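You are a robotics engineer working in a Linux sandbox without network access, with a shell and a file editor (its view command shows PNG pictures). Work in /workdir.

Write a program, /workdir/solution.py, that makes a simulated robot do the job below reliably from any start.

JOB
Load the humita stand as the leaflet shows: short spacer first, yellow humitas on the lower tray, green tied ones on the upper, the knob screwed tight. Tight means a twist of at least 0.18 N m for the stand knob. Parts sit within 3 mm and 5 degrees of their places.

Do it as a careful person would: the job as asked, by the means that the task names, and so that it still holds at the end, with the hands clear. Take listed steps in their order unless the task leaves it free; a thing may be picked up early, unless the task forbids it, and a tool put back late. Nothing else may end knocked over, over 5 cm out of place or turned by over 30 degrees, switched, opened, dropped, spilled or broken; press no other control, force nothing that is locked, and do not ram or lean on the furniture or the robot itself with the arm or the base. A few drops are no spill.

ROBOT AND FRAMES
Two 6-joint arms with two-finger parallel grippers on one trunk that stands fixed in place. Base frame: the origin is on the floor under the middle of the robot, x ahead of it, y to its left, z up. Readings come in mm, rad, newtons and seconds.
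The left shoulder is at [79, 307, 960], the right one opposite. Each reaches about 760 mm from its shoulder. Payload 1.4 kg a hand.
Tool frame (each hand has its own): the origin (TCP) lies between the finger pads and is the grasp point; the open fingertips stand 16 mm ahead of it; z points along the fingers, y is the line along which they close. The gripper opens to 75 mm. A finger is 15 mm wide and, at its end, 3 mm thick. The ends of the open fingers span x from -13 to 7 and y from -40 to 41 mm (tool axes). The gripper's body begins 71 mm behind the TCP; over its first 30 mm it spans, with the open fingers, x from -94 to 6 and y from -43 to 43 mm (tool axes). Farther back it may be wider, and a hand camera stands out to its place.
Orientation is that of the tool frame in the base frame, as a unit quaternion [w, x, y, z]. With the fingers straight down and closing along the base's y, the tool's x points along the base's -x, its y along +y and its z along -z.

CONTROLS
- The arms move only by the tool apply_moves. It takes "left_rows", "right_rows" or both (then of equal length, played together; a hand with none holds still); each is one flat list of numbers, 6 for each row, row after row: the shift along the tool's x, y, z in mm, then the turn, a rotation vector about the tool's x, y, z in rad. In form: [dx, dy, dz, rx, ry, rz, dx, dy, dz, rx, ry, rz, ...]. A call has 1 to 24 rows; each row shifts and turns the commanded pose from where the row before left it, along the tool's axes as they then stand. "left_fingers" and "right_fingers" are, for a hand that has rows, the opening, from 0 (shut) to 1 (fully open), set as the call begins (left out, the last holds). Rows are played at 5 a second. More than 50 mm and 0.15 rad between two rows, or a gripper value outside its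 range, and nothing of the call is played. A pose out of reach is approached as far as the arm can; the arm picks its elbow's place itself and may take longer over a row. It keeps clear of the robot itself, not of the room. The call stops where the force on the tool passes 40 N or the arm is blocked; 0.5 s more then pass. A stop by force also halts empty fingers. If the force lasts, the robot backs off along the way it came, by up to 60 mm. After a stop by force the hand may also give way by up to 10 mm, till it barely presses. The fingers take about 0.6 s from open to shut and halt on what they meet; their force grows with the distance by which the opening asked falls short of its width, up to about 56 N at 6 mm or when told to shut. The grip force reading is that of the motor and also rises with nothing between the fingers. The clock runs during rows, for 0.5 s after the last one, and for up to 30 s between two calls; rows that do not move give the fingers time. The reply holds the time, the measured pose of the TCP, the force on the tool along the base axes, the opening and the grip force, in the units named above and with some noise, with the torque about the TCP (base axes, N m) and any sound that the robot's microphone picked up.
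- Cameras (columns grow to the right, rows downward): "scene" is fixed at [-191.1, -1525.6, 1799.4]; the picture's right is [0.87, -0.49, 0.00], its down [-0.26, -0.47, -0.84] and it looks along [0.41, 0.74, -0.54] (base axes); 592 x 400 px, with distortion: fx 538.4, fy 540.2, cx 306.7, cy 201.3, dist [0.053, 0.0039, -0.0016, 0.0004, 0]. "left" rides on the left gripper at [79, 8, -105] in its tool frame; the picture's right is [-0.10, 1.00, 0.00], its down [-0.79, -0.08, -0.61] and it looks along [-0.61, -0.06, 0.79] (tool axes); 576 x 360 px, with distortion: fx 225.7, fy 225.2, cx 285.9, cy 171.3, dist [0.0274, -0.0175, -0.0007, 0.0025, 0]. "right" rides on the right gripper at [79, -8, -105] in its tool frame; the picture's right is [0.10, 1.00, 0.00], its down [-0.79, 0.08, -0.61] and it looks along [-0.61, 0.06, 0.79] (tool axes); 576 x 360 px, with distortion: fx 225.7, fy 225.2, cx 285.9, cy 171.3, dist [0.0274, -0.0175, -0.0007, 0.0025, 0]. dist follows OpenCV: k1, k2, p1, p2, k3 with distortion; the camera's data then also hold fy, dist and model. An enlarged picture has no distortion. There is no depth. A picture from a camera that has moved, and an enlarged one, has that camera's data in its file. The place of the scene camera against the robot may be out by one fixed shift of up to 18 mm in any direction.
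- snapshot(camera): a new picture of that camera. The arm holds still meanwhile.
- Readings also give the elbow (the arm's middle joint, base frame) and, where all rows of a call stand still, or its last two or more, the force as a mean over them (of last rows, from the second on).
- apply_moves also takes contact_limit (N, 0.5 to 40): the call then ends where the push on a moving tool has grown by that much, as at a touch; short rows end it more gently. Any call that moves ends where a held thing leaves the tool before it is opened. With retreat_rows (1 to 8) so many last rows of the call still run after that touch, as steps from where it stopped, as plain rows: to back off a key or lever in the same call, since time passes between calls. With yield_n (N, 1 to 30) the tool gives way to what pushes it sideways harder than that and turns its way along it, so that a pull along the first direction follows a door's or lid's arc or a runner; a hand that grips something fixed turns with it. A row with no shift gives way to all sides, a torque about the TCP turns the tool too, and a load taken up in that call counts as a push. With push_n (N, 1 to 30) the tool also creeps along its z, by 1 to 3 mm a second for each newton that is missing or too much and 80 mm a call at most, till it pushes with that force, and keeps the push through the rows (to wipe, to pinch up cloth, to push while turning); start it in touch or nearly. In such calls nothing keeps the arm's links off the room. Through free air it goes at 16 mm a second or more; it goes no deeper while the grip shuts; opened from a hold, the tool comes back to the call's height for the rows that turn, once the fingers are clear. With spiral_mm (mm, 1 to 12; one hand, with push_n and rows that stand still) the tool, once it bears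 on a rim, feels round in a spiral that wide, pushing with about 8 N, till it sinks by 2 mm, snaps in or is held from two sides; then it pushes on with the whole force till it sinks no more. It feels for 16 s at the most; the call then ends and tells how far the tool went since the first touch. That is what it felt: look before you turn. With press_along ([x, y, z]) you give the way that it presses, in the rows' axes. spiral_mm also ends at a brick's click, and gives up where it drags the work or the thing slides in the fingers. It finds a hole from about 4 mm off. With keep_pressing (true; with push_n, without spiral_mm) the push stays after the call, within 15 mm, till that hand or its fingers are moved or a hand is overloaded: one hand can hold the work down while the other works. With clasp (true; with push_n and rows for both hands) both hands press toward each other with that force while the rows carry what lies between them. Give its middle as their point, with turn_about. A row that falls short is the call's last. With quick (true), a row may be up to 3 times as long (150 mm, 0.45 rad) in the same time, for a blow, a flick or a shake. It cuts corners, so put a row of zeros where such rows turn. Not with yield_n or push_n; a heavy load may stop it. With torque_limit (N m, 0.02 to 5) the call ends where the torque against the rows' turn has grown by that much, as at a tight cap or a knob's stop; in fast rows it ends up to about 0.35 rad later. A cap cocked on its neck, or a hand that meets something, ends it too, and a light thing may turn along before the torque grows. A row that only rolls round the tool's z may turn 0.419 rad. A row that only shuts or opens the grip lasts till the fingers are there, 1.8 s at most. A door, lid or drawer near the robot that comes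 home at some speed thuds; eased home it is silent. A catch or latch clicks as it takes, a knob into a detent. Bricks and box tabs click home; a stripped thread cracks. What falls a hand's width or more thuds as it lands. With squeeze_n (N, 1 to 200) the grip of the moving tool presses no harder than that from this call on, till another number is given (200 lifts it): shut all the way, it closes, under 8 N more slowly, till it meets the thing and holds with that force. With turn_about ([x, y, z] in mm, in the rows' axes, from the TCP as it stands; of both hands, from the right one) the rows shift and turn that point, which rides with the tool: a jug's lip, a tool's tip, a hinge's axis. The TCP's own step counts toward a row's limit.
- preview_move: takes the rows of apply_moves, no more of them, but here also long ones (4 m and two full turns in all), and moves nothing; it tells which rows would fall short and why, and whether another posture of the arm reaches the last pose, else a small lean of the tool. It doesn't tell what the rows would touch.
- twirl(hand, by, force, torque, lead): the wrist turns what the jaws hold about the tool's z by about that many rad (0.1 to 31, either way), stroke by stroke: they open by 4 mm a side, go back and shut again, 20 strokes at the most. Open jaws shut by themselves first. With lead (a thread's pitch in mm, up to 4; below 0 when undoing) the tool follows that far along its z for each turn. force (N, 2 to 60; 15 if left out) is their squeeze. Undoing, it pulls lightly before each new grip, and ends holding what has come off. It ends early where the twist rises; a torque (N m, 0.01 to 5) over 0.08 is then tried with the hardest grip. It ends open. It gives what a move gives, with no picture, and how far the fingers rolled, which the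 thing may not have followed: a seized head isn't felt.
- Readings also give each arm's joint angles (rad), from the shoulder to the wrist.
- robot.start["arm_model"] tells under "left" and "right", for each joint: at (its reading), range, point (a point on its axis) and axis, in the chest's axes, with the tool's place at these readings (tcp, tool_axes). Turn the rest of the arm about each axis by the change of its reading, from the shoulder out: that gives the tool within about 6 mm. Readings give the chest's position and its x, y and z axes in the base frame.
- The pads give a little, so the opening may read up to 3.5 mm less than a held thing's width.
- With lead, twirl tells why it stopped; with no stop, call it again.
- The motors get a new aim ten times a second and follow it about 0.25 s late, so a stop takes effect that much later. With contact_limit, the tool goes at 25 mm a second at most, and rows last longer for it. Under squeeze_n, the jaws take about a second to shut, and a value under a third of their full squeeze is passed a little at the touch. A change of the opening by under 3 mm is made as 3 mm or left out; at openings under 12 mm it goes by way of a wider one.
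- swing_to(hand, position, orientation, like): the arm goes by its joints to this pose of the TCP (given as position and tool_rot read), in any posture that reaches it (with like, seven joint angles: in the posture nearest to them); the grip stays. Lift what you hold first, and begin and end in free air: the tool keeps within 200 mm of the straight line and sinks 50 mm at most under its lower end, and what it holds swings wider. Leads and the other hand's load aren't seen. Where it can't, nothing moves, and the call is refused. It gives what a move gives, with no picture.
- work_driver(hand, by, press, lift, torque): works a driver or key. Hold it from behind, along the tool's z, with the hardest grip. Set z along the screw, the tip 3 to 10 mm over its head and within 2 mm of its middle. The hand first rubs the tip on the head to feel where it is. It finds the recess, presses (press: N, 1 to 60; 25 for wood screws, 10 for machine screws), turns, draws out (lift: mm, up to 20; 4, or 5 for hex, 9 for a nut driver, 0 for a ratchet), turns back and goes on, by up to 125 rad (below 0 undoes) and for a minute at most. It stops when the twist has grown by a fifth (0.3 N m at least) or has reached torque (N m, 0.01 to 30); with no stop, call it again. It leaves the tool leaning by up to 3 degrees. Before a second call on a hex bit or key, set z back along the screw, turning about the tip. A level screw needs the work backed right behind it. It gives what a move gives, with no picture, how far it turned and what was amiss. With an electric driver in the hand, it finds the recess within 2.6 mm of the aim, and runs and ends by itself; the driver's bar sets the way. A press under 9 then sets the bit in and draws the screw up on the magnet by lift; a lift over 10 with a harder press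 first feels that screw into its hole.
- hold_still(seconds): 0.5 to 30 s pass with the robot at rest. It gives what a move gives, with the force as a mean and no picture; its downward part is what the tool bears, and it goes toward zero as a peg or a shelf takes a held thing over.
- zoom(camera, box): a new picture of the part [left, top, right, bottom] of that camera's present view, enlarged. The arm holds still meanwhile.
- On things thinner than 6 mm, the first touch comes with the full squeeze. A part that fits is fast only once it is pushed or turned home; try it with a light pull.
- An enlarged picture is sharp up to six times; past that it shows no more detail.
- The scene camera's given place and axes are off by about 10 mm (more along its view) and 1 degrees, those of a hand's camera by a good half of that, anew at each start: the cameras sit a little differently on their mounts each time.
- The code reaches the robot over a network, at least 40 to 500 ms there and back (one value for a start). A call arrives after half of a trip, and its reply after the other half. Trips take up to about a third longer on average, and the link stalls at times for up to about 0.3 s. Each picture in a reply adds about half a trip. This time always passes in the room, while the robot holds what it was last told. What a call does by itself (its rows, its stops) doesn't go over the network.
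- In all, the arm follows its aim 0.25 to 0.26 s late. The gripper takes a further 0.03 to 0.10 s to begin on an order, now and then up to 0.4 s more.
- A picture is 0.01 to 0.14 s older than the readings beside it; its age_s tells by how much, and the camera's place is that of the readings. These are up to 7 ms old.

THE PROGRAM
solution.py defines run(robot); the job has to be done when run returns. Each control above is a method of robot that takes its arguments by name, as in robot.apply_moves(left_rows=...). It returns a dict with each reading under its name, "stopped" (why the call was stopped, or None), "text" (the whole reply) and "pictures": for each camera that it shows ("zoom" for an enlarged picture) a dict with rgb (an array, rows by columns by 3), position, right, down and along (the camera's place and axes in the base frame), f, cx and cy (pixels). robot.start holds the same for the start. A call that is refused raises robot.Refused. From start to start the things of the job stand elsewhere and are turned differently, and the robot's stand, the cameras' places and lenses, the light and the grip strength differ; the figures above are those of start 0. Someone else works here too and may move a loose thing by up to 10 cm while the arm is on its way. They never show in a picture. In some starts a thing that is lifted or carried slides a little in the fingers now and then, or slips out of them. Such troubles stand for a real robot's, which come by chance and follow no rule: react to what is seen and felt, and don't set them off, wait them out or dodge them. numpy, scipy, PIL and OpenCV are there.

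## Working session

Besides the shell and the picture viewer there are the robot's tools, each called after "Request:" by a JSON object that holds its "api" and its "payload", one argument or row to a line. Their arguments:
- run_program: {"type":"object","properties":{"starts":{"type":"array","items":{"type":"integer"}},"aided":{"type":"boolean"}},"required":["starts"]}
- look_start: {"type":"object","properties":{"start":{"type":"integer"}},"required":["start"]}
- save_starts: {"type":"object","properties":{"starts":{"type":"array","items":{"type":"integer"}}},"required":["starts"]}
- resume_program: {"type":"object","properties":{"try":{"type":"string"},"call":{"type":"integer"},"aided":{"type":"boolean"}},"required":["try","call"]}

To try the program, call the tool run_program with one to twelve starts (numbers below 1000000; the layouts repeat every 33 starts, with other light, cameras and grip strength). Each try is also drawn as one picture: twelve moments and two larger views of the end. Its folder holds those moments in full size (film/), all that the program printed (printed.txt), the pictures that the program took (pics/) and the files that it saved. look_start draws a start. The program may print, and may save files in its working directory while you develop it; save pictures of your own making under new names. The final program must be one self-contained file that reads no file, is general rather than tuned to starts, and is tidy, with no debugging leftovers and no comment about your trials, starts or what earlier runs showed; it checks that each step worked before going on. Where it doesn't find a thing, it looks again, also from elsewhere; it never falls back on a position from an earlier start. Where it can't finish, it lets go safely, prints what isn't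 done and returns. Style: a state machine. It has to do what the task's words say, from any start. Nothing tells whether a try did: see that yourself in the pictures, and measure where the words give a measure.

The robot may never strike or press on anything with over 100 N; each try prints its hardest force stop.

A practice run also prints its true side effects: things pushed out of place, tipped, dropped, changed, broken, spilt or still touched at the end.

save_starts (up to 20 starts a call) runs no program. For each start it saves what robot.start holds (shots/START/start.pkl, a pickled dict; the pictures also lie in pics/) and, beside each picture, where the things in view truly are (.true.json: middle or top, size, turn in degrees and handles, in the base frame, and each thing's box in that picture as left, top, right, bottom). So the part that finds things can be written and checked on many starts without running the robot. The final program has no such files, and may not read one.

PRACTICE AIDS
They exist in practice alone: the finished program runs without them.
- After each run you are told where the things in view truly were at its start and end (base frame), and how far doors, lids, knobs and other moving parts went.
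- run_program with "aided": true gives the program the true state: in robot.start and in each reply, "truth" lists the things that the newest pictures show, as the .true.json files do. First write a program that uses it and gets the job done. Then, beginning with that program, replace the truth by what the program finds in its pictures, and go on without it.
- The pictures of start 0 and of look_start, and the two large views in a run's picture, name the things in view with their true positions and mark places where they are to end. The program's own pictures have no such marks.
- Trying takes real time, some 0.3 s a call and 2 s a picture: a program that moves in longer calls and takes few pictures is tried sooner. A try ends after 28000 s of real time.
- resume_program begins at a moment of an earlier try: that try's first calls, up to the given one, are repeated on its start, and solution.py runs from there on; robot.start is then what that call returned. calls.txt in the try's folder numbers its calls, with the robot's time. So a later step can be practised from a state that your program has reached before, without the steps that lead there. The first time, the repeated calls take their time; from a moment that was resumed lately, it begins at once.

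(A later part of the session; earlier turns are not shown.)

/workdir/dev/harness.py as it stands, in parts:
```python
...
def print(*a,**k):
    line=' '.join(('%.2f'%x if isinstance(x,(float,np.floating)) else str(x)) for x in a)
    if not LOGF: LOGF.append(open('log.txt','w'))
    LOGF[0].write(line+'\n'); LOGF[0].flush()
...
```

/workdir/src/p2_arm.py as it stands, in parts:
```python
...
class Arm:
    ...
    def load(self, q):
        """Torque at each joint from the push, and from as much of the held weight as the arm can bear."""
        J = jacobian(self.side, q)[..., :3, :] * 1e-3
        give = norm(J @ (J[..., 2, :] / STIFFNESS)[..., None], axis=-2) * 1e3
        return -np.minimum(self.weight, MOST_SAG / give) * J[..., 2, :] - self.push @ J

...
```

```bash
cd /workdir && cat src/p7* src/p8* src/p9* dev/harness.py dev/build.sh dev/lib.py
```

```text
# ---------------------------------------------------------------- two arms at one table

def rest_joints(side):
    return np.array([0.7 * SIGN[side], -0.15, 1.85, 1.2, 0, 0])


class Cell:
    """The arms and the world that they share; one arm works while the other rests out of its way."""

    def __init__(self, robot):
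        self.robot, self.world = robot, World()
        self.arms = [Arm(robot, 'right'), Arm(robot, 'left')]
        self.active = None

    def spread_arms(self):
        for arm in self.arms:
            arm.follow([rest_joints(arm.side)], opening=8)

    def park(self):
        if self.active:
            arm = self.active
            self.travel(arm, arm.cal.tool(rest_joints(arm.side)))
            self.active = None

    def travel(self, arm, T, wait=0, opening=None, margin=16.0):
        """Move a hand to a pose through free air."""
        if self.active is not arm:
            self.park()
            self.active = arm
        if opening is not None and opening > arm.opening:
            arm.opening = opening
        for _ in range(3):
            why = arm.follow(self.world.route(arm, T, margin), 130 if arm.held else 220, wait, opening=opening)
            arm.check_hold()
            if not why:
                return
            if 'out of reach' not in why:
                break
        raise Trouble('the %s arm was stopped on its way: %s' % (arm.side, why))


# ---------------------------------------------------------------- finding and measuring things

COUNTS = {'board': 2, 'tray': 2, 'foot': 1, 'yellow humita': 4, 'green humita': 4, 'knob': 1, 'long spacer': 1,
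          'short spacer': 1}
TABLE_REGION = (150, -780), (960, 780)
HALF_PICTURES = ([0, 0, 320, 200], [256, 0, 576, 200])
# Hand poses for pictures of the whole table: x, y (outward), z, azimuth (outward) and tilt in degrees.
OVERVIEW = [(300, 430, 1000, 10, 3), (430, 410, 1010, 5, 22), (440, 140, 1010, -15, 22), (300, 130, 1000, -15, 3)]


def surroundings(thing, margin):
    return apply(thing.pose, np.vstack([thing.rim(0, margin), thing.rim(min(thing.height, 36), margin)]))


class Eyes:
    """Everything that is done with the hands' cameras."""

    def __init__(self, cell):
        self.cell, self.world = cell, cell.world
        self.calibrator = Calibrator(cell.arms)

    def overview(self, arm, x, y, z, azimuth, tilt):
        s = SIGN[arm.side]
        self.cell.travel(arm, shift(x, y * s, z) @ pointing(deg(azimuth * s), deg(tilt)), wait=3, opening=8)
        views = [View(arm.robot.zoom(camera=arm.side, box=box)['pictures']['zoom'], arm) for box in HALF_PICTURES]
        arm.samples += views
        arm.table_colour = table_colour(arm.samples[:8])
        return views

    def sight_tray(self, arm, guess):
        """Add a picture of a tray on the table to the calibration."""
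        calibrator = self.calibrator
        known = sum(s[0].arm is arm for s in calibrator.sightings)
        away = [norm(T[:2, 3] - guess[:2, 3]) for T, _ in calibrator.markers]
        marker = int(np.argmin(away)) if min(away, default=NEVER) < 200 else None
        if marker is not None:
            guess = upright(*guess[:3, 3], yaw_of(calibrator.markers[marker][0]))
        view = photograph(arm, apply(guess, ring(160 if known < 3 else 135)))
        T, count = find_tray(view, guess, span=60 if known < 3 else 24)
        if T is not None:
            calibrator.add(view, calibrator.add_marker(T, True) if marker is None else marker, T, count)
            calibrator.solve()

    def calibrate_roughly(self):
        """Look over the table, and use each tray that shows on the way to calibrate the arms."""
        views = []
        for arm in self.cell.arms:
            for place in OVERVIEW:
                views += self.overview(arm, *place)
                for x, y, _, likeness in TopView(views[-2:], *TABLE_REGION, 4.0).candidates('tray', 1, 2):
                    if likeness > 0.6 and norm(views[-1].eye - (x, y, TABLE)) < 680:
                        self.sight_tray(arm, upright(x, y, TABLE))
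        return views

    def sighting_poses(self, arm, count):
        """Postures, as unlike as can be, from which a tray shows well; each with that tray's pose."""
        trays = np.array([T for T, _ in self.calibrator.markers])
        r, bearing, z, azimuth, tilt = grid(
            np.arange(300, 620, 50), deg(np.arange(-45, 61, 15)) * -SIGN[arm.side],
            (830, 900, 980) if self.world.of('foot') else (950, 1000), deg(np.arange(-90, 91, 30)), deg([-10, 10, 28, 45]))
        x, y, _ = shoulder(arm.side)
        poses = shift(x + r * np.cos(bearing), y + r * np.sin(bearing), z) @ pointing(bearing + azimuth, tilt)
        cameras = poses @ arm.cal.mount
        p = apply(inv(cameras), trays[:, :3, 3])
        far, u, v = norm(p, axis=2), p[..., 0] / p[..., 2], p[..., 1] / p[..., 2]
        shows = ((p[..., 2] > 0) & (abs(u) < 0.8) & (v > -0.55) & (v < 0.3 * abs(u) - 0.05) & (far > 170) & (far < 560)
                 & ((cameras[:, 2, 3, None] - TABLE) / far > 0.48))
        good = np.nonzero(shows.any(1) & (joint_room(arm.cal.joints(poses)) > 0.12))[0]
        good = good[self.world.clearance(arm, poses[good], 10) > 45]
        poses, which = poses[good], np.where(shows, far, np.inf).argmin(1)[good]
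        q = arm.cal.joints(poses)
        features = np.c_[q * (1.5, 1.5, 1.2, 1, 1, 0.7), which]
        picks = [norm(features - features.mean(0), axis=1).argmin()]
        while len(picks) < count:
            picks.append(norm(features[:, None] - features[picks], axis=2).min(1).argmax())
        order = [picks.pop(0)]
        while picks:
            order.append(picks.pop(norm(q[picks] - q[order[-1]], axis=1).argmin()))
        return [(poses[k], trays[which[k]]) for k in order]

    def calibrate(self, arm, count=10):
        for T, tray in self.sighting_poses(arm, count):
            self.cell.travel(arm, T, wait=3, opening=8, margin=30)
            self.sight_tray(arm, tray)

    def take_stock(self, views):
        """Find, in pictures of the whole table, all things that are not on the stand. Returns the kinds missing."""
        world = self.world
        for view in views:
            view.update()
        top = TopView(views, *TABLE_REGION)
        if not any(t.fitted for t in world.things):
            world.corners, world.things = top.table_outline(), []
        world.things = [t for t in world.things if t.fitted or t.kind == 'board']
        for kind, count in COUNTS.items():
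            world.things += [t for t, _ in find_things(world, top, kind, count - len(world.of(kind)))]
        if not any(t.fitted for t in world.things):
            world.back = max([t.xy[0] + SHAPES[t.kind][0][2] for t in world.things] + [520])
        return [kind for kind, count in COUNTS.items() if len(world.of(kind)) < count]

    def survey(self):
        arms = sorted(self.cell.arms, key=lambda arm: arm is not self.cell.active)
        return self.take_stock([v for arm in arms for place in OVERVIEW for v in self.overview(arm, *place)])

    def face(self, arm, point, distance, steep, turn=0.0, without=(), spread=15.0, opening=None):
        """Bring the camera to where it sees a point well."""
        T, cost = self.world.viewpoint(arm, point, distance, deg(steep), deg(turn), without, spread)
        if cost > 100:
            raise Trouble('no place from which to look')
        self.cell.travel(arm, T, wait=3, opening=opening)

    def remeasure(self, thing, views, reach=7.0):
        """A thing's pose by these pictures, or None if they don't show it about where it is thought to be."""
        if thing.kind == 'tray':
            T, _ = find_tray(views[0], thing.pose, span=24, least=30)
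            return T if T is None else upright(*T[:2, 3], thing.pose[2, 3], yaw_of(T))
        T, borne_out = measure(self.world, views, thing.kind, *thing.xy, yaw_of(thing.pose), reach)
        return T if borne_out > 0.5 else None

    def locate(self, arm, thing, opening):
        """Measure a loose thing from near by; returns the picture."""
        big = thing.kind in ('tray', 'foot')
        self.face(arm, apply(thing.pose, (0, 0, 10)), 250 if big else 190, 58, without=[thing], opening=opening)
        view = photograph(arm, surroundings(thing, 16))
        T = self.remeasure(thing, [view])
        if T is None:
            raise Trouble('the %s is not where it was' % thing.kind)
        thing.pose = T
        return view

    def locate_rod(self, arm, foot, stack, whole_turn=False):
        """Measure the rod's top from two sides; stack is the height up to which parts cover the rod."""
        views = []
        for turn in (-35, 35):
            self.face(arm, apply(foot.pose, (0, 0, 134)), 160, 35, turn, self.world.on_stand(), 8)
            views.append(photograph(arm, apply(foot.pose, np.vstack([ring(14, 104), ring(14, 152)]))))
        yaws = deg(np.arange(-45, 45, 1.5) if whole_turn else np.arange(-9, 9.1, 1))
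        T, clarity = find_rod(views, foot.pose, max(108, stack), yaws, 4.0)
        print('rod', (T - foot.pose)[:3, 3], np.degrees(wrap(yaw_of(T) - yaw_of(foot.pose))), clarity)
        if clarity < 25:
            raise Trouble('the rod is not where it was')
        foot.pose = upright(*T[:2, 3], TABLE, yaw_of(T))
        return views


# ---------------------------------------------------------------- taking and placing things

class Hands:
    """Everything that is done with the grippers."""

    def __init__(self, cell, eyes):
        self.cell, self.eyes, self.world = cell, eyes, cell.world

    def take(self, arm, thing, grasp):
        """Pick a thing up."""
        world, grip = self.world, GRIPS[thing.kind]
        wide, close = openings(thing.kind)
        views = [self.eyes.locate(arm, thing, wide)]
        T = level(thing.pose) @ grasp
        costs = [crowding_cost(world.changed([thing]), arm, T, opening) for opening in (wide, close)]
        opening = wide if costs[0] < costs[1] + 0.7 else close
        hover = world.raised(arm, T, T[2, 3] + thing.height - grip.corner + 14)
        self.cell.travel(arm, hover, wait=2, opening=opening)
        views.append(photograph(arm, surroundings(thing, 16)))
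        print(' hover', (self.eyes.remeasure(thing, views[1:], 4) is not None) and (self.eyes.remeasure(thing, views[1:], 4) - thing.pose)[:3, 3])
        arm.glide(T, 50, wait=1)
        ok = arm.settle(T, level=1.5, height=1.2, turn=deg(1.5), point=PINCH)
        print(' at grasp', ok, (inv(T) @ arm.tool)[:3, 3], np.degrees(turn_of(inv(T) @ arm.tool)))
        arm.rest(2, opening=0, squeeze_n=grip.squeeze)
        print(' width', arm.width, arm.reply[arm.side + '_finger_force'])
        frame = level(thing.pose)
        frame[:2, 3] += arm.tool[:2, 1] * -apply(inv(arm.tool), frame[:3, 3] + (0, 0, grip.corner + 8))[1]
        if thing.kind in HUMITAS + ('foot',):
            across = np.arctan2(arm.tool[1, 1], arm.tool[0, 1])
            frame = frame @ spin(2, wrap(across - yaw_of(frame), np.pi / 2))
        thing.grasp = inv(frame) @ arm.tool
        arm.held, arm.weight = thing, grip.weight
        arm.check_hold()

    def lift(self, arm):
        for tray in self.world.of('tray'):
            away = np.r_[arm.held.xy - tray.xy, 0]
            if tray.fitted and arm.held.kind == 'tray' and norm(away) < TRAYS_APART - 5:
                arm.glide(shift(z=9) @ arm.tool, 30, wait=1)
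                arm.glide(shift(*away * (TRAYS_APART / norm(away) - 1)) @ arm.tool, 50, wait=1)
        arm.glide(self.world.raised(arm, arm.tool, arm.tool[2, 3] + 25), 50, wait=2)
        arm.check_hold()
        self.inspect(arm)

    def slide(self, arm, target):
        """Slide the held foot over the table, bearing most of its weight."""
        foot = arm.held
        arm.glide(arm.tool, wait=2)
        for attempt in range(4):
            now = arm.tool @ inv(foot.grasp)
            way = (target - now)[:3, 3] * (1, 1, 0)
            print(' slide', way, now[2, 3], np.degrees(turn_of(inv(target) @ now)), arm.width, arm.force)
            if norm(way) < 3 and abs(wrap(yaw_of(target) - yaw_of(now))) < deg(5):
                break
            arm.push = way / norm(way) * (0.6 + 0.5 * attempt)
            arm.glide(target @ foot.grasp, 45, wait=1)
            arm.check_hold()
        arm.weight, arm.push = 0.0, np.zeros(3)
        arm.glide(arm.tool, wait=2)
        at = arm.tool @ inv(foot.grasp)
        self.let_go(arm, upright(*at[:2, 3], TABLE, yaw_of(at)), 65)

    def inspect(self, arm):
        thing = arm.held
        thing.pose = arm.tool @ inv(thing.grasp)
        view = photograph(arm, surroundings(thing, 10) if thing.kind != 'foot' else None)
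        if thing.kind == 'tray':
            T, n = find_tray(view, thing.pose, least=25)
            if T is not None:
                print(' in hand', n, (inv(thing.pose) @ T)[:3, 3], np.degrees(turn_of(inv(thing.pose) @ T)))
                thing.grasp = inv(T) @ view.tool

    def let_go(self, arm, at, rise):
        """Open the fingers and lift the hand off what it held."""
        thing = arm.held
        arm.rest(2, opening=openings(thing.kind)[1] + 2)
        print(' released', arm.reply.get('sound'), [k for k in arm.reply if 'sound' in k or 'hear' in k])
        thing.pose, thing.grasp = at, None
        arm.held, arm.weight = None, 0.0
        arm.glide(self.world.raised(arm, arm.tool, arm.tool[2, 3] + rise), 70)

    def put(self, arm, target):
        """Set the held thing down."""
        thing = arm.held
        grip = GRIPS[thing.kind]
        T = target @ thing.grasp
        self.cell.travel(arm, self.world.raised(arm, T, T[2, 3] + 30), wait=2)
        self.inspect(arm)
        T = shift(z=4 if thing.kind in HUMITAS else 1.2) @ target @ thing.grasp
        centre = apply(inv(thing.grasp), (0, 0, 5))
        arm.glide(shift(z=6) @ T, 50, wait=1)
        ok = arm.settle(shift(z=6) @ T, level=1.0, height=3, point=centre)
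        arm.glide(T, 30, wait=1)
        ok = ok, arm.settle(T, level=1.2, height=1.2, point=centre, tries=3)
        print(' at put', ok, (arm.tool @ inv(thing.grasp))[:3, 3] - target[:3, 3])
        if grip.weight > 2:
            arm.weight = 0.0
            arm.glide(shift(z=-1.5) @ arm.tool, 20, wait=1)
        at = arm.tool @ inv(thing.grasp)
        self.let_go(arm, upright(*at[:2, 3], target[2, 3], yaw_of(at)), thing.height - grip.corner + 14)

    def thread(self, arm, seat):
        """Lower the held spacer or tray onto the rod."""
        thing = arm.held
        T = over_rod(seat) @ thing.grasp
        self.cell.travel(arm, shift(z=6) @ T, wait=2)
        self.inspect(arm)
        T = over_rod(seat) @ thing.grasp
        mouth = inv(thing.grasp)[:3, 3]
        arm.glide(T, 30, wait=1)
        ok = arm.settle(T, level=0.7, height=3, turn=deg(0.7), point=mouth)
        print(' over rod', ok, (arm.tool @ inv(thing.grasp))[:3, 3] - over_rod(seat)[:3, 3], arm.force)
        photograph(arm, apply(seat @ shift(z=TABLE - seat[2, 3]), np.vstack([ring(25, 120), ring(25, 185)])))
        self.lower(arm, seat, release_pose(thing.kind, shift(z=1.5) @ seat, thing.grasp)[2, 3])
        self.let_go(arm, seat, TABLE + ROD_TOP + 25 - arm.tool[2, 3])

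    def lower(self, arm, seat, end):
        thing = arm.held

        def at(z):
            return shift(z=z - seat[2, 3]) @ seat @ thing.grasp

        def height():
            now = arm.tool @ inv(thing.grasp)
            print('  down', round(z - TABLE), now[:3, 3] - (*seat[:2, 3], z), np.degrees(turn_of(now @ inv(seat))), arm.force)
            return now[2, 3]

        for z in np.maximum([TABLE + 134, TABLE + 118, TABLE + 95, TABLE + 70, 0], end):
            arm.glide(at(z), 25, wait=1)
            for force in (1.5, 2.5, 3.5):
                if height() < z + 5:
                    break
                self.wiggle(arm, at(z), force, force)
            else:
                if height() > z + 5:
                    raise Trouble('stuck')
            if z == end:
                break

    def wiggle(self, arm, T, down, sideways):
        """Press down, and to and fro across the rod."""
        q, commands = arm.cal.joints(T), []
        for a in deg([0, 180, 60, 240, 120, 300]):
            arm.push = np.array([sideways * np.cos(a), sideways * np.sin(a), -down])
            commands += [q + arm.sag(q)] * 2
        arm.push = np.zeros(3)
        arm.send(commands + [q + arm.sag(q)], 1)


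# ---------------------------------------------------------------- the job

class Job:
    """The state machine: each state is a method that returns the next one."""

    def __init__(self, robot):
        self.cell = Cell(robot)
        self.world, self.arms = self.cell.world, self.cell.arms
        self.eyes = Eyes(self.cell)
        self.hands = Hands(self.cell, self.eyes)
        self.plan = None

    def calibrate(self):
        self.cell.spread_arms()
        print('missing', self.eyes.take_stock(self.eyes.calibrate_roughly()), len(self.eyes.calibrator.sightings))
        for arm in self.arms[::-1]:
            self.eyes.calibrate(arm)
        print('rms', np.sqrt((self.eyes.calibrator.solve() ** 2).mean()), len(self.eyes.calibrator.sightings))
        return self.survey

    def survey(self):
        missing = self.eyes.survey()
        if missing:
            raise Trouble('cannot find: ' + ', '.join(missing))
        return self.choose_spot

    def choose_spot(self):
        self.plan = Plan(self.world, self.arms, choose_spot(self.world, self.arms))
        return self.place_foot

    def place_foot(self):
        transfer, arrives = self.plan.placing_foot()
        show(transfer, arrives)
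        self.hands.take(transfer.arm, transfer.thing, transfer.grasp)
        if not arrives:
            self.hands.lift(transfer.arm)
            self.hands.put(transfer.arm, transfer.target)
            return self.place_foot
        self.hands.slide(transfer.arm, transfer.target)
        foot = transfer.thing
        self.eyes.locate(transfer.arm, foot, None)
        self.eyes.locate_rod(transfer.arm, foot, 0, whole_turn=True)
        if abs(wrap(yaw_of(foot.pose) - yaw_of(self.plan.spot), np.pi / 2)) > deg(10):
            return self.place_foot
        foot.fitted, self.plan.spot = True, foot.pose
        return self.load

    def load(self):
        step = self.plan.step()
        if step == len(STEPS) - 1:
            return None
        transfer, arrives = self.plan.loading()
        show(transfer, arrives)
        arm, thing, target = transfer.arm, transfer.thing, transfer.target
        foot, = self.world.of('foot')
        on_rod = arrives and thing.kind not in HUMITAS
        if on_rod:
            self.eyes.locate_rod(arm, foot, STEPS[step][1])
            target, self.plan.spot = foot.pose @ inv(self.plan.spot) @ target, foot.pose
        elif arrives:
            tray = max((t for t in self.world.of('tray') if t.fitted), key=lambda t: t.pose[2, 3])
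            self.eyes.face(arm, target[:3, 3], 230, 55, without=[tray])
            T, n = find_tray(photograph(arm, surroundings(tray, 5)), tray.pose, least=25)
            print('tray', n, T is not None and ((inv(tray.pose) @ T)[:3, 3], np.degrees(turn_of(inv(tray.pose) @ T))))
            if T is not None:
                target, tray.pose = level(T) @ inv(tray.pose) @ target, level(T)
        self.hands.take(arm, thing, transfer.grasp)
        self.hands.lift(arm)
        if on_rod:
            self.hands.thread(arm, target)
        else:
            self.hands.put(arm, target)
        thing.fitted = arrives
        return self.load


# ======== practice harness
import pickle,time,traceback,io,os,glob,zlib
np.set_printoptions(precision=1,suppress=True,linewidth=200)
TRACE=[]
NAMES={'steamer stand foot':'foot','steamer tray':'tray','short spacer':'short spacer','long spacer':'long spacer','stand knob':'knob','cheese humita':'yellow humita','sweet humita':'green humita','cheese humita board':'board','sweet humita board':'board'}
class Spy:
    def __init__(s,robot): s.r=robot; s.n=0; s.start=robot.start; s.Refused=robot.Refused; s.clock=0; s.truth=None; s.last=None
    def __getattr__(s,name):
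        f=getattr(s.r,name)
        def call(**k):
            s.n+=1
            rep=f(**k); s.last=rep
            s.clock=rep.get('clock',s.clock)
            if rep.get('truth'): s.truth=rep['truth']
            odd={a:b for a,b in rep.items() if not a.startswith(('left_','right_','chest','stops so','stopped in')) and 'joints allow' not in a and a not in('clock','text','pictures','truth') and b}
            if odd: print('   [%d %s]'%(s.n,name),odd)
            return rep
        return call
class Pk(pickle.Pickler):
    def persistent_id(s,o):
        if isinstance(o,Spy): return ('robot',)
        if isinstance(o,type) and globals().get(o.__name__) is o and o.__module__==__name__: return ('class',o.__name__)
        if isinstance(o,dict) and 'steel' in o and 'covered' in o: return ('empty',)
        if isinstance(o,dict) and 'text' in o and 'pictures' in o: return ('value',{k:v for k,v in o.items() if k!='pictures'})
        if isinstance(o,np.ndarray) and o.ndim==3 and o.dtype==np.uint8: return ('jpg',cv2.imencode('.jpg',o,[1,97])[1].tobytes())
class Un(pickle.Unpickler):
    def persistent_load(s,p):
        if p[0]=='jpg': return cv2.imdecode(np.frombuffer(p[1],'u1'),1)
        return s.robot if p[0]=='robot' else globals()[p[1]] if p[0]=='class' else {} if p[0]=='empty' else p[1]
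def restore(path,robot=None):
    u=Un(open(path,'rb')); u.robot=robot; return u.load()
def show(t,arrives):
    T=t.target@t.grasp
    print('== %s%s %s tilt %.0f cost %.1f from'%('' if arrives else 'aside ',t.thing.kind,t.arm.side,np.degrees(lean(t.grasp)),t.cost),t.thing.pose[:3,3],'to',t.target[:3,3],'yaw %.0f'%np.degrees(yaw_of(t.target)))
VLOG=[]
_init=View.__init__
def _logged(s,picture,arm=None):
    _init(s,picture,arm)
    if arm:
        import sys
        who=[];f=sys._getframe(1)
        while f and len(who)<5:
            if not f.f_code.co_name.startswith(('<','photograph','run','drive')): who.append(f.f_code.co_name)
            f=f.f_back
        h=arm.held
        VLOG.append(dict(n=arm.robot.n,who=who,jpg=cv2.imencode('.jpg',s.rgb,[1,97])[1].tobytes(),f=s.f,centre=s.centre,given=s.given,side=arm.side,q=s.q,play=s.play,width=s.width,cal=arm.cal.x,colour=arm.table_colour,
            held=h and (h.kind,h.grasp.copy()),things=[(t.kind,t.pose.copy(),t.fitted) for t in JOB.world.things],truth=arm.robot.truth))
View.__init__=_logged
_print=print
LOGF=[]
def print(*a,**k):
    line=' '.join(('%.2f'%x if isinstance(x,(float,np.floating)) else str(x)) for x in a)
    if not LOGF: LOGF.append(open('log.txt','w'))
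    LOGF[0].write(line+'\n'); LOGF[0].flush()
def resync(job,robot):
    for arm in job.arms:
        try: arm.read(robot.start)
        except Exception as e: pass
        arm.anchored=False
def drive(robot,resume=None,first=None,stop=None):
    global JOB
    spy=Spy(robot)
    if resume:
        d=restore(glob.glob('/workdir/runs/'+resume)[0],spy); JOB=d['job']; spy.n=d['n']; spy.start=d['start']; spy.first=robot.start; state=getattr(JOB,d['state'])
    else:
        JOB=Job(spy); state=JOB.calibrate
    job=JOB
    try:
        if first: state=first(job) 
        while state:
            Pk(open('ck_%04d.pkl'%spy.n,'wb')).dump(dict(job=job,n=spy.n,state=state.__name__,start={'pictures':{k:{a:b for a,b in v.items() if a!='rgb'} for k,v in spy.start['pictures'].items()}}))
            print('#### call %d t=%.0f %s'%(spy.n,spy.clock,state.__name__))
            if stop and stop(job,state): break
            state=job.advance(state) if hasattr(job,'advance') else state()
        Pk(open('end_%04d.pkl'%spy.n,'wb')).dump(dict(job=job,n=spy.n,state='load',start={'pictures':{k:{a:b for a,b in v.items() if a!='rgb'} for k,v in spy.start['pictures'].items()}}))
    except Exception:
        print(traceback.format_exc()[-900:])
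    finally:
        pickle.dump(VLOG,open('views.pkl','wb'))
        print('#### end call %d t=%.0f'%(spy.n,spy.clock))
#!/bin/bash
cd /workdir; cat src/p[1-9]* dev/harness.py > solution.py
if [ -f "$1" ]; then cat $1 >> solution.py; else echo "def run(robot): drive(robot${1:+,$1})" >> solution.py; fi
python -m py_compile solution.py && rm -rf __pycache__
import glob,pickle,sys,json,time
for _f in sorted(glob.glob('/workdir/src/p*.py')): exec(compile(open(_f).read(),_f,'exec'))
np.set_printoptions(precision=2,suppress=True,linewidth=170)
def save(im,name='s.png'): cv2.imwrite('/workdir/dev/'+name,np.ascontiguousarray(im[:,:,::-1]))
def gridded(v,plane,xs,ys,cell,step=10,lab=2):
    im=v.flatten(v.rgb,plane,np.arange(*xs,cell),np.arange(*ys,cell)); ov=im.copy()
    for x in range(int(np.ceil(xs[0]/step))*step,xs[1],step):
        u=int(round((x-xs[0])/cell)); cv2.line(ov,(u,0),(u,im.shape[0]),(255,255,0) if x else (255,0,0),1)
        if x%(lab*step)==0: cv2.putText(im,str(x),(u+2,12),0,.4,(255,255,0),1); cv2.putText(ov,str(x),(u+2,12),0,.4,(255,255,0),1)
    for y in range(int(np.ceil(ys[0]/step))*step,ys[1],step):
        u=int(round((y-ys[0])/cell)); cv2.line(ov,(0,u),(im.shape[1],u),(255,255,0) if y else (255,0,0),1)
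        if y%(lab*step)==0: cv2.putText(im,str(y),(2,u-2),0,.4,(255,255,0),1); cv2.putText(ov,str(y),(2,u-2),0,.4,(255,255,0),1)
    return cv2.addWeighted(im,.72,ov,.28,0)
class FakeArm:
    def __init__(s,side,x): s.side=side; s.cal=Calibration(side,x)
def undump(d,arms):
    v=View.__new__(View); v.rgb=d['rgb']; v.f=d['f']; v.centre=d['centre']; v.size=np.array(v.rgb.shape[1::-1]); v.given=d['given']; v.arm=arms[d['side']]; v.q=d['q']; v.play=d['play']; v.width=d['width']; v.layers={}; v.screens=[]; v.update(); return v
def loadrun(name):
    D=pickle.load(open(f'/workdir/runs/{name}/log.pkl','rb')); D['arms']={s:FakeArm(s,x) for s,x in D['cal'].items()}
    D['views']=[(l[0],undump(l[1],D['arms']))+tuple(l[2:]) for l in D['log']]
    for a in D['arms'].values(): a.table_colour=table_colour([v[1] for v in D['views'] if v[0]=='survey' and v[1].arm is a])
    tt=np.array([T[:2,3] for k,T in D['truth'] if k=='tray']); mm=np.array([m[0][:2,3] for m in D['markers']])
    if len(mm)==2:
        tt=tt[np.argsort(tt[:,1])]; mm=mm[np.argsort(mm[:,1])]; ang=lambda p:np.arctan2(*(p[1]-p[0])[::-1])
        D['fix']=shift(*mm.mean(0))@spin(2,ang(mm)-ang(tt))@shift(*-tt.mean(0))
    return D
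def draw(v,T,clouds,im=None,col=(255,0,0),scale=1):
    im=cv2.resize(v.rgb,None,fx=scale,fy=scale,interpolation=cv2.INTER_CUBIC) if im is None else im
    for c in clouds:
        for p in (v.project(outline(v,apply(T,c),90)[0])+.5)*scale-.5: cv2.circle(im,(int(p[0]*8),int(p[1]*8)),5,col,-1,cv2.LINE_AA,3)
    return im
def tile(ims,cols,w,h,labels=None):
    out=[]
    for i,im in enumerate(ims):
        s=min(w/im.shape[1],h/im.shape[0]); im=cv2.resize(im,None,fx=s,fy=s,interpolation=cv2.INTER_CUBIC if s>1 else cv2.INTER_AREA)
        if im.ndim==2: im=np.dstack([im]*3)
        c=np.zeros((h,w,3),np.uint8); c[:im.shape[0],:im.shape[1]]=im[:h,:w]
        if labels: cv2.putText(c,str(labels[i]),(3,13),0,0.42,(255,255,0),1)
        out.append(c)
    while len(out)%cols: out.append(np.zeros((h,w,3),np.uint8))
    return np.vstack([np.hstack(out[i:i+cols]) for i in range(0,len(out),cols)])
def views(run):
    run=sorted(glob.glob(f'/workdir/runs/{run}*'))[0]; out=[]
    for d in pickle.load(open(run+'/views.pkl','rb')):
        a=FakeArm(d['side'],d['cal']); a.table_colour=d['colour']
        d['rgb']=cv2.imdecode(np.frombuffer(d['jpg'],'u1'),1)
        v=undump(d,{d['side']:a}); v.n=d['n']; v.who=d['who']; v.held=d['held']; v.truth=d['truth']
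        v.world=World()
        for k,T,f in d['things']:
            t=Thing(k,T); t.fitted=f; v.world.things.append(t)
        out.append(v)
    return out
FULL={k:[c for c,_,_ in p] for k,p in OUTLINES.items()}
for k,h in (('short spacer',22),('long spacer',36)): FULL[k]=FULL[k]+[np.vstack([ring(12,0),ring(12,h)])]
FULL['foot']=FULL['foot']+[np.vstack([ring(4,130),ring(4,144),ring(3,146)])]
FULL['tray']=FULL['tray']+[np.vstack([ring(13.5,3),ring(13.5,30)])]
def overlay(v,scale=1):
    im=cv2.resize(v.rgb,None,fx=scale,fy=scale,interpolation=cv2.INTER_CUBIC)
    held=v.held and v.tool@inv(v.held[1])
    for t in v.world.things:
        if t.kind!='board' and v.depth(apply(t.pose,t.rim())).min()>20 and not (v.held and t.kind==v.held[0] and norm(t.xy-held[:2,3])<15): draw(v,t.pose,FULL[t.kind],im,(255,0,0),scale)
    if v.held and v.held[0]!='foot': draw(v,held,FULL[v.held[0]],im,(0,255,255),scale)
    for s in(1,-1):
        for p in (v.project(apply(v.tool,finger_points(v.width,s)[:5]))+.5)*scale-.5: cv2.circle(im,(int(p[0]),int(p[1])),2,(255,255,0),-1)
    return im
```

```bash
cd /workdir && ls -t dev | head -8 && cat dev/x.py | head -120 && cat dev/a25.py && cat dev/tt.py dev/v.py dev/sub.py && ls runs | tail -12
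```

```text
s.png
a25.py
lib.py
a24.py
a23.py
a22.py
x.py
tt.py
def knob_grasp(azimuth,tilt):
    return shift(z=15+7*np.cos(tilt)+8*np.sin(tilt))@pointing(azimuth,tilt)@shift(*-PINCH)
def tr(robot):
    r=robot.snapshot(camera='scene')
    print('     ',' | '.join('%s %s %s %s'%(t['name'].split()[0][:2]+t['name'].split()[-1][:2],','.join('%g'%c for c in t['centre']),'%g'%t['yaw'],t.get('tilt') or '') for t in r['truth'] if 'board' not in t['name'] and 'leaf' not in t['name']))
def first(job):
    W=job.world; H=job.hands; foot,=W.of('foot'); knob,=W.of('knob'); arm=job.arms[0]; tilt=deg(25)
    arm.read(arm.robot.first); arm.anchored=False; arm.anchor()
    G=knob_grasp(0,tilt); z=TABLE+132.3
    K=upright(*foot.xy,z)
    def where(tag):
        P=arm.tool@inv(G)
        print(tag,P[:3,3]-(*foot.xy,TABLE),'yaw %.1f'%(np.degrees(yaw_of(P))),'w',arm.width,'F',arm.force,'M',(arm.moment*100),'lag',arm.lag*1000,arm.reply['stopped'] or '')
        return P
    arm.glide(K@spin(2,deg(94))@G,wait=1); arm.settle(K@spin(2,deg(94))@G); where('start')
    arm.rest(1,opening=0,squeeze_n=20); tr(arm.robot)
    arm.follow(arm.through(K@spin(2,deg(np.arange(90,33,-4)))@G),200); where('turn'); tr(arm.robot)
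    for a in np.arange(30,-46,-4):
        arm.follow(arm.through(K@spin(2,deg([a]))@G),100,wait=1); where('step %d'%a); tr(arm.robot)
    arm.rest(2,opening=56); tr(arm.robot)
    arm.glide(shift(z=40)@arm.tool)
def run(robot): drive(robot,'023_start22/end_0520.pkl',first)
exec(open('/workdir/dev/lib.py').read())
ims=[];labs=[]
for r,ns,low in (('021',(286,288),108),('021',(311,313),108),('023',(435,437),132)):
    V=[v for v in views(r) if v.n in ns]; foot,=V[0].world.of('foot')
    yaws=deg(np.arange(-9,9.1,1)) if low<130 else np.zeros(1)
    T,c=find_rod(V,foot.pose,low,yaws,4); print(ns,(T-foot.pose)[:3,3],c,[round(find_rod(V,shift(*d)@foot.pose,low,yaws,4)[1],2) for d in ((0,12,0),(0,-12,0),(14,0,0),(-14,0,0))])
    for v in V:
        for z in (66,):
            S,bo,vis=fit_outline([v],RIMS['long spacer'],T@shift(z=z),[1,1,3,.01,.01,1e-4],4); print('   spacer',v.n,(S-T@shift(z=z))[:3,3],'%.2f %.2f'%(bo,vis))
for r in ('016_start12','018','021','023'):
  for v in views(r):
    if v.who[0]=='inspect' and v.held[0] in SPACERS+('knob',):
        k=v.held[0]; T0=v.tool@inv(v.held[1]); az=np.arctan2(-v.tool[0,1],v.tool[1,1]); T0=T0@spin(2,az-yaw_of(T0))
        parts=RIMS[k]+([(np.vstack([ring(12.2,0),ring(12.2,SHAPES[k][0][3])]),'any',1)] if k!='knob' else [])
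        T,bo,vis=fit_outline([v],parts,T0,[2,.5,4,.01,.1,1e-4],3); D=inv(T0)@T
        print(r,v.n,k,D[:3,3],np.degrees(turn_of(D)),'%.2f %.2f'%(bo,vis)); ims.append(draw(v,T,[p[0] for p in parts])); labs.append(v.n)
save(tile(ims,4,360,225,labs))
exec(open('/workdir/dev/lib.py').read())
for v in views(sys.argv[1]):
    if len(sys.argv)>2 and not any(int(a.split('-')[0])<=v.n<=int(a.split('-')[-1]) for a in sys.argv[2:]): continue
    print(v.n,v.who[0],' | '.join('%s %s %s %s'%(t['name'].split()[0][:3]+t['name'].split()[-1][:2],','.join('%g'%c for c in t['centre']),'%g'%t['yaw'],t.get('tilt') or '') for t in v.truth or [] if 'board' not in t['name'] and 'leaf' not in t['name']))
exec(open('/workdir/dev/lib.py').read())
V=[v for v in views(sys.argv[1]) if any(int(a.split('-')[0])<=v.n<=int(a.split('-')[-1]) or a in v.who for a in sys.argv[3:] if a[0].isdigit()) or any(a in v.who[:1] for a in sys.argv[3:])]
cols=int(sys.argv[2]); w=min(576,1440//cols)
save(tile([overlay(v) for v in V],cols,w,w*5//8,[f'{v.n} {v.arm.side[0]} '+'<'.join(v.who[:2]) for v in V]))
def sub(f,a,b,n=1):
    import glob
    f=glob.glob('/workdir/src/'+f+'*')[0]
    s=open(f).read(); assert a in s,(f,a); open(f,'w').write(s.replace(a,b) if n==0 else s.replace(a,b,n))
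015_start45
016_start12
016_start22
017_start22
018_start22
019_start22
020_start22
021_start22
022_start22
023_start22
024_start22
025_start22
```

```bash
cd /workdir && grep -E "^(start|turn|step)" runs/025*/log.txt | cut -c1-150 | head -30; grep -vE "^(start|turn|step)" runs/025*/log.txt | sed -n '1,3p;$p' | cut -c1-400; cat runs/023*/log.txt | cut -c1-170 | head -40
```

```text
start [ -0.1  -0.5 132.4] yaw 94.0 w 49.80 F [-11.5  -2.9  -2.3] M [-4. -9.  2.] lag [ -1.4  30.6 -24.   16.4 -14.3   0.1] 
turn [ -0.7  -0.4 131.3] yaw 35.0 w 34.90 F [7.1 1.1 0.6] M [4. 2. 8.] lag [  5.6 -24.6  14.5 -15.8  15.7  27.9] 
step 30 [ -0.7  -0.3 131.4] yaw 30.4 w 34.90 F [9.5 2.5 0.8] M [-1. 16. 10.] lag [  5.  -20.3   6.8  -7.6  11.5  17.4] 
step 26 [ -0.6  -0.4 131.5] yaw 26.7 w 34.90 F [3.5 1.  0. ] M [ 1.  2. 14.] lag [  5.5 -21.6 -18.5  -7.6  13.4  22.6] 
step 22 [ -0.3  -0.3 131.6] yaw 22.7 w 34.90 F [ 1.9  0.2 -2. ] M [-5.  9. 15.] lag [  4.9 -21.6 -17.5  -5.7  12.3  22.6] 
step 18 [ -0.2  -0.4 131.7] yaw 18.8 w 34.90 F [ 0.4 -0.4 -3. ] M [ 1.  3. 18.] lag [  5.7 -21.6 -18.3  14.6  14.5  24.6] 
step 14 [  0.1  -0.2 131.8] yaw 15.2 w 34.90 F [-9.  -5.2  0.2] M [ 6. -8. 25.] lag [  6.4  20.8 -15.   13.9  18.1  31.8] 
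step 10 [  0.1  -0.  131.9] yaw 10.9 w 34.90 F [-6.5 -3.9  0.2] M [ 9.  1. 30.] lag [  6.   22.2 -15.   14.2  16.8  26.1] 
step 6 [  0.2   0.1 131.7] yaw 7.6 w 34.90 F [-8.  -5.  -0.1] M [ 11. -14.  31.] lag [  5.8  23.6 -18.3  18.7  19.6  37.8] 
step 2 [  0.   -0.  131.8] yaw 3.8 w 34.90 F [-4.7 -4.2  0.4] M [ 3.  2. 38.] lag [  6.4  21.8 -14.   15.8  21.8  41.9] 
step -2 [ -0.4   0.1 131.7] yaw -0.3 w 34.90 F [-7.6 -4.8  0.2] M [ 5. -5. 36.] lag [  7.   22.9 -16.1  16.4  23.8  38.3] 
step -6 [  0.    0.  131.6] yaw -4.5 w 34.90 F [-7.9 -4.5  0.2] M [ 7. -2. 31.] lag [  5.3  21.4 -15.7  16.4  19.4  36.5] 
step -10 [ -1.    0.2 131.5] yaw -8.3 w 34.80 F [-7.3 -5.8  0.1] M [ 4. -1. 36.] lag [  4.3  26.9 -25.7  22.5  18.6  39.2] 
step -14 [ -1.2   0.3 131.6] yaw -11.9 w 34.80 F [-8.5 -5.6  0.1] M [ 6.  0. 42.] lag [  3.9  29.  -27.1  24.2  23.1  46.6] 
step -18 [ -1.6   0.8 131.6] yaw -15.6 w 34.80 F [-7.5 -5.1  0.5] M [10.  5. 46.] lag [  4.   24.3 -17.6  15.6  26.9  50.8] 
step -22 [ -1.5   0.6 131.6] yaw -19.3 w 34.90 F [-7.4 -4.3  0.2] M [ 8.  1. 49.] lag [  3.   26.2 -21.4  20.   24.1  55.8] 
step -26 [ -1.2   0.8 131.6] yaw -23.4 w 34.90 F [-8.1 -5.7 -0.2] M [ 3.  4. 50.] lag [  3.3  33.9 -35.2  33.2  23.1  54.4] 
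step -30 [ -0.6   0.4 131.3] yaw -27.6 w 34.90 F [-5.1 -4.2  0.1] M [ 6.  5. 45.] lag [  4.4  29.3 -27.9  28.4  20.2  52.9] 
step -34 [  0.1   0.4 131.7] yaw -31.7 w 34.90 F [-7.8 -6.9  0.7] M [ 9.  5. 47.] lag [  5.6  22.3 -13.5  18.6  21.   51.9] 
step -38 [  1.    0.1 131.6] yaw -36.5 w 34.90 F [-8.6 -7.  -1.5] M [16. -3. 33.] lag [  5.7  28.  -24.2  28.3  17.7  39.7] 
step -42 [  0.1   0.6 131.7] yaw -40.5 w 34.80 F [-9.6 -5.5  0.4] M [ 9.  6. 34.] lag [ 2.5 19.4 -7.9 11.9 13.7 36.1] 
      sttr 510,-124,791 -113  | chhu 480,-192,791 156  | chhu 578,-153,791 -113  | sttr 511,-123,857 -23  | swhu 439,-93,857 -113  | swhu 580,-152,857 -114  | swhu 539,-55,857 -23  | swhu 480,-191,857 157  | stkn 510,-123,889 -63 
      sttr 510,-124,791 -113  | chhu 480,-192,791 156  | chhu 578,-153,791 -113  | sttr 511,-123,857 -23  | swhu 439,-93,857 -113  | swhu 580,-152,857 -114  | swhu 539,-55,857 -23  | swhu 480,-191,857 157  | stkn 510,-123,888 -122 
      sttr 510,-124,791 -113  | chhu 480,-192,791 156  | chhu 578,-153,791 -113  | sttr 511,-123,857 -23  | swhu 439,-93,857 -113  | swhu 580,-152,857 -114  | swhu 539,-55,857 -23  | swhu 480,-191,857 157  | stkn 510,-123,888 -126 
#### end call 567 t=1176
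== knob right tilt 25 cost 0.0 from [427.1  77.3 739.8] to [ 504.1 -119.4  872. ] yaw -21
rod [ 1.1 -1.5  0.3] -6.44 27.64
 hover [-2.7  2.9 -0. ]
 at grasp True [ 0.  -0.   0.1] [-0.6  0.4  0.1]
 width 34.50 27.50
range [ 89.9 -46.1] 24.56
[-4.8 -0.1 32.7] [-4.7  0.  32.5]
True
over [  0.5   0.3 150.9] tilt 0.2 yaw 90.1 w 34.50 F [10.   2.8  1.5] M [-10.   3.  -6.] lag [  3.1 -29.6  24.  -20.6 -15.9 -10.5]
down [ -0.2   0.3 139.2] tilt 0.3 yaw 90.0 w 34.50 F [10.9  2.9  1.2] M [ 9. 19. 10.] lag [  4.5 -24.4  13.1 -10.1  18.1   9.5]
push [  0.9   0.5 140.1] tilt 0.3 yaw 90.0 w 34.50 F [ 2.3  0.8 -1.4] M [5. 5. 6.] lag [  4.7 -39.   -9.8 -14.2  14.2  11.5]
 turn [  0.3   0.4 138.4] tilt 0.2 yaw 43.1 w 34.50 F [8.  2.5 1.8] M [ 0. -1. 10.] lag [  7.1 -24.8  11.8  -8.6  21.6  30.4]
 turn [  1.1   0.3 139. ] tilt 0.2 yaw -1.4 w 34.50 F [-9.3 -3.9 -1.3] M [ 14. -17.   9.] lag [  7.7  14.7 -10.2  15.2  19.2  22.1]
 turn [  1.3   0.  139.1] tilt 0.4 yaw -45.3 w 34.50 F [-8.7 -5.9 -0.8] M [ 9. 16.  7.] lag [  9.2  20.8 -12.4  17.8  20.   28.3]
back [ -0.1  -0.3 139. ] tilt 0.2 yaw 89.8 w 55.50 F [-11.6  -2.4  -3.1] M [-5. -8. -3.] lag [ -5.2  21.5  -8.1   5.8 -14.8 -13.2]
grip [  0.7  -0.3 138.9] tilt 0.1 yaw 89.9 w 34.80 F [-11.8  -1.6  -0.6] M [-10. -11.  -4.] lag [ -4.4  19.4  -5.1   5.9 -14.  -10.1]
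 turn [ -0.8  -0.3 137.9] tilt 0.4 yaw 42.8 w 34.80 F [8.6 2.1 2. ] M [ 5.  2. 11.] lag [  5.  -28.9  22.4 -23.   13.9  25.4]
 turn [ -0.5   0.2 137.3] tilt 0.1 yaw -1.0 w 34.80 F [-8.  -5.  -0.1] M [ 1.  8. 10.] lag [  5.3  24.  -24.   22.2  17.6  28.1]
 turn [  0.6   0.6 138.3] tilt 0.1 yaw -45.2 w 34.80 F [-8.4 -4.7  0.4] M [ 7. 13.  7.] lag [  5.   24.7 -18.4  20.4  15.5  27.3]
back [ -1.   -1.1 137.4] tilt 0.2 yaw 89.9 w 55.80 F [-11.7  -2.9  -3. ] M [-4. -3. -5.] lag [ -4.   29.  -24.9  14.2 -14.5 -10.2]
grip [  0.6  -1.  137.2] tilt 0.1 yaw 90.0 w 34.80 F [-5.7 -1.   0.1] M [-8. -5. -8.] lag [ -3.1  24.4 -17.5  13.4 -13.8  -6.1]
 turn [ -1.4  -1.1 136.5] tilt 0.5 yaw 42.9 w 34.80 F [8.9 2.8 2.6] M [-1. -2.  8.] lag [  6.3 -28.2  19.2 -23.   15.1  28.4]
 turn [ -1.4  -0.1 135.7] tilt 0.4 yaw -1.0 w 34.80 F [-8.9 -4.4 -0.2] M [ 4. -4. 13.] lag [  5.9  20.5 -19.9  15.6  19.3  28.2]
 turn [ -0.    1.3 136.8] tilt 0.3 yaw -45.0 w 34.80 F [-9.9 -5.9 -0.4] M [ 7. 11. 13.] lag [  5.1  29.4 -29.6  28.6  18.9  28.4]
back [ -0.4  -1.  135.6] tilt 0.2 yaw 89.5 w 55.80 F [-12.6  -2.5  -3. ] M [ -8. -10.  -4.] lag [ -3.7  28.9 -26.1  18.7 -14.6 -17.1]
grip [  0.7  -1.  135.4] tilt 0.1 yaw 89.7 w 34.80 F [-9.7 -2.4  0.4] M [-3. -8. -8.] lag [ -3.2  24.5 -19.   16.5 -14.8 -13.1]
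 turn [ -1.2  -0.9 134.6] tilt 0.1 yaw 42.8 w 34.80 F [7.8 1.1 2.1] M [ 6. -3. 12.] lag [  6.3 -20.7   3.2  -7.   15.1  25.3]
 turn [ -0.8  -0.1 134.6] tilt 0.2 yaw -0.7 w 34.80 F [-7.9 -3.7  0. ] M [-8.  3. 13.] lag [  6.2  23.4 -26.4  23.1  20.3  33.2]
 turn [ -0.1   1.3 135. ] tilt 0.2 yaw -45.3 w 34.80 F [-9.7 -6.4  0.8] M [ 2.  0. 10.] lag [  3.9  25.  -22.6  22.1  17.2  23.4]
back [ -2.   -0.8 133.8] tilt 0.3 yaw 89.6 w 55.80 F [-11.2  -3.4  -3.1] M [-6. -6. -6.] lag [ -5.8  35.5 -37.8  22.2 -16.5 -17.2]
grip [ -0.3  -0.1 134. ] tilt 0.2 yaw 89.9 w 34.90 F [-3.1 -0.8 -0.1] M [ -9.  -7. -10.] lag [ -5.3  32.  -31.4  25.8 -13.7 -10.2]
 turn [ -0.6   0.  133.1] tilt 0.2 yaw 43.0 w 34.90 F [8.5 2.4 1.4] M [ 5. -8. 10.] lag [  4.7 -24.    9.9 -10.   15.   28.4]
 turn [  0.   -0.4 132.6] tilt 0.5 yaw -0.8 w 34.90 F [-6.  -3.  -0.4] M [-11.   3.  11.] lag [  4.7  32.7 -44.4  44.6  13.9  33.1]
 turn [  0.9   0.4 133.5] tilt 0.4 yaw -44.9 w 34.90 F [-8.3 -5.5  0.1] M [-11.  23.  12.] lag [  4.7  39.5 -49.2  46.2  12.3  32.4]
back [ -1.2  -0.7 133.1] tilt 0.3 yaw 89.5 w 55.90 F [-11.2  -1.7  -3.4] M [-4. -4. -6.] lag [ -5.9  35.8 -35.3  22.9 -17.2 -18. ]
grip [  0.7  -0.6 133.4] tilt 0.2 yaw 90.0 w 34.90 F [-6.1 -0.4 -0.1] M [-6. -9. -6.] lag [ -3.1  26.2 -17.5  14.  -11.8  -6.1]
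 turn [ -1.   -0.3 132. ] tilt 0.3 yaw 42.3 w 34.90 F [7.7 2.  2.3] M [-2. 10. 11.] lag [  4.9 -14.   -6.5   3.6  12.   16.4]
 turn [ -0.2   0.4 132.7] tilt 0.2 yaw -1.0 w 34.90 F [-6.1 -4.4 -0.3] M [-3.  2.  8.] lag [  4.6  26.8 -25.6  24.3  15.9  28.1]
 turn [  0.4   0.8 132.6] tilt 0.4 yaw -45.4 w 34.90 F [-7.6 -4.7  0.5] M [-13.  21.  12.] lag [  2.8  35.1 -38.9  34.8  10.7  21.4]
back [ -1.6  -1.1 131.4] tilt 0.3 yaw 89.6 w 55.90 F [-12.3  -2.2  -3.3] M [-8. -8. -8.] lag [ -3.9  30.4 -28.8  16.  -13.5 -15.2]
```

```bash
cd /workdir && ls runs/023*/ | head -30; cat runs/023*/printed.txt | head; tail -3 runs/023*/calls.txt | cut -c1-300; du -sh runs; df -h /workdir | tail -1; python - <<'E'
import json
d=json.load(open('/workdir/shots/22/pics/'+sorted(__import__('os').listdir('/workdir/shots/22/pics'))[-1])) if 0 else None
import glob
f=[x for x in glob.glob('/workdir/shots/22/**/*scene*.true.json',recursive=True)][0]
for t in json.load(open(f))[:3] if isinstance(json.load(open(f)),list) else list(json.load(open(f)).values())[0][:3]: print(t)
E
```

```text
calls.txt
end_0520.pkl
film
film.png
log.txt
pics
printed.txt
solution.py
views.pkl
518 959.1 s apply_moves
519 960.2 s apply_moves
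520 961.6 s apply_moves
861M	runs
/dev/vda        252G  2.3G   79G   3% /Traceback (most recent call last):
  File "<stdin>", line 5, in <module>
TypeError: 'float' object is not subscriptable
```

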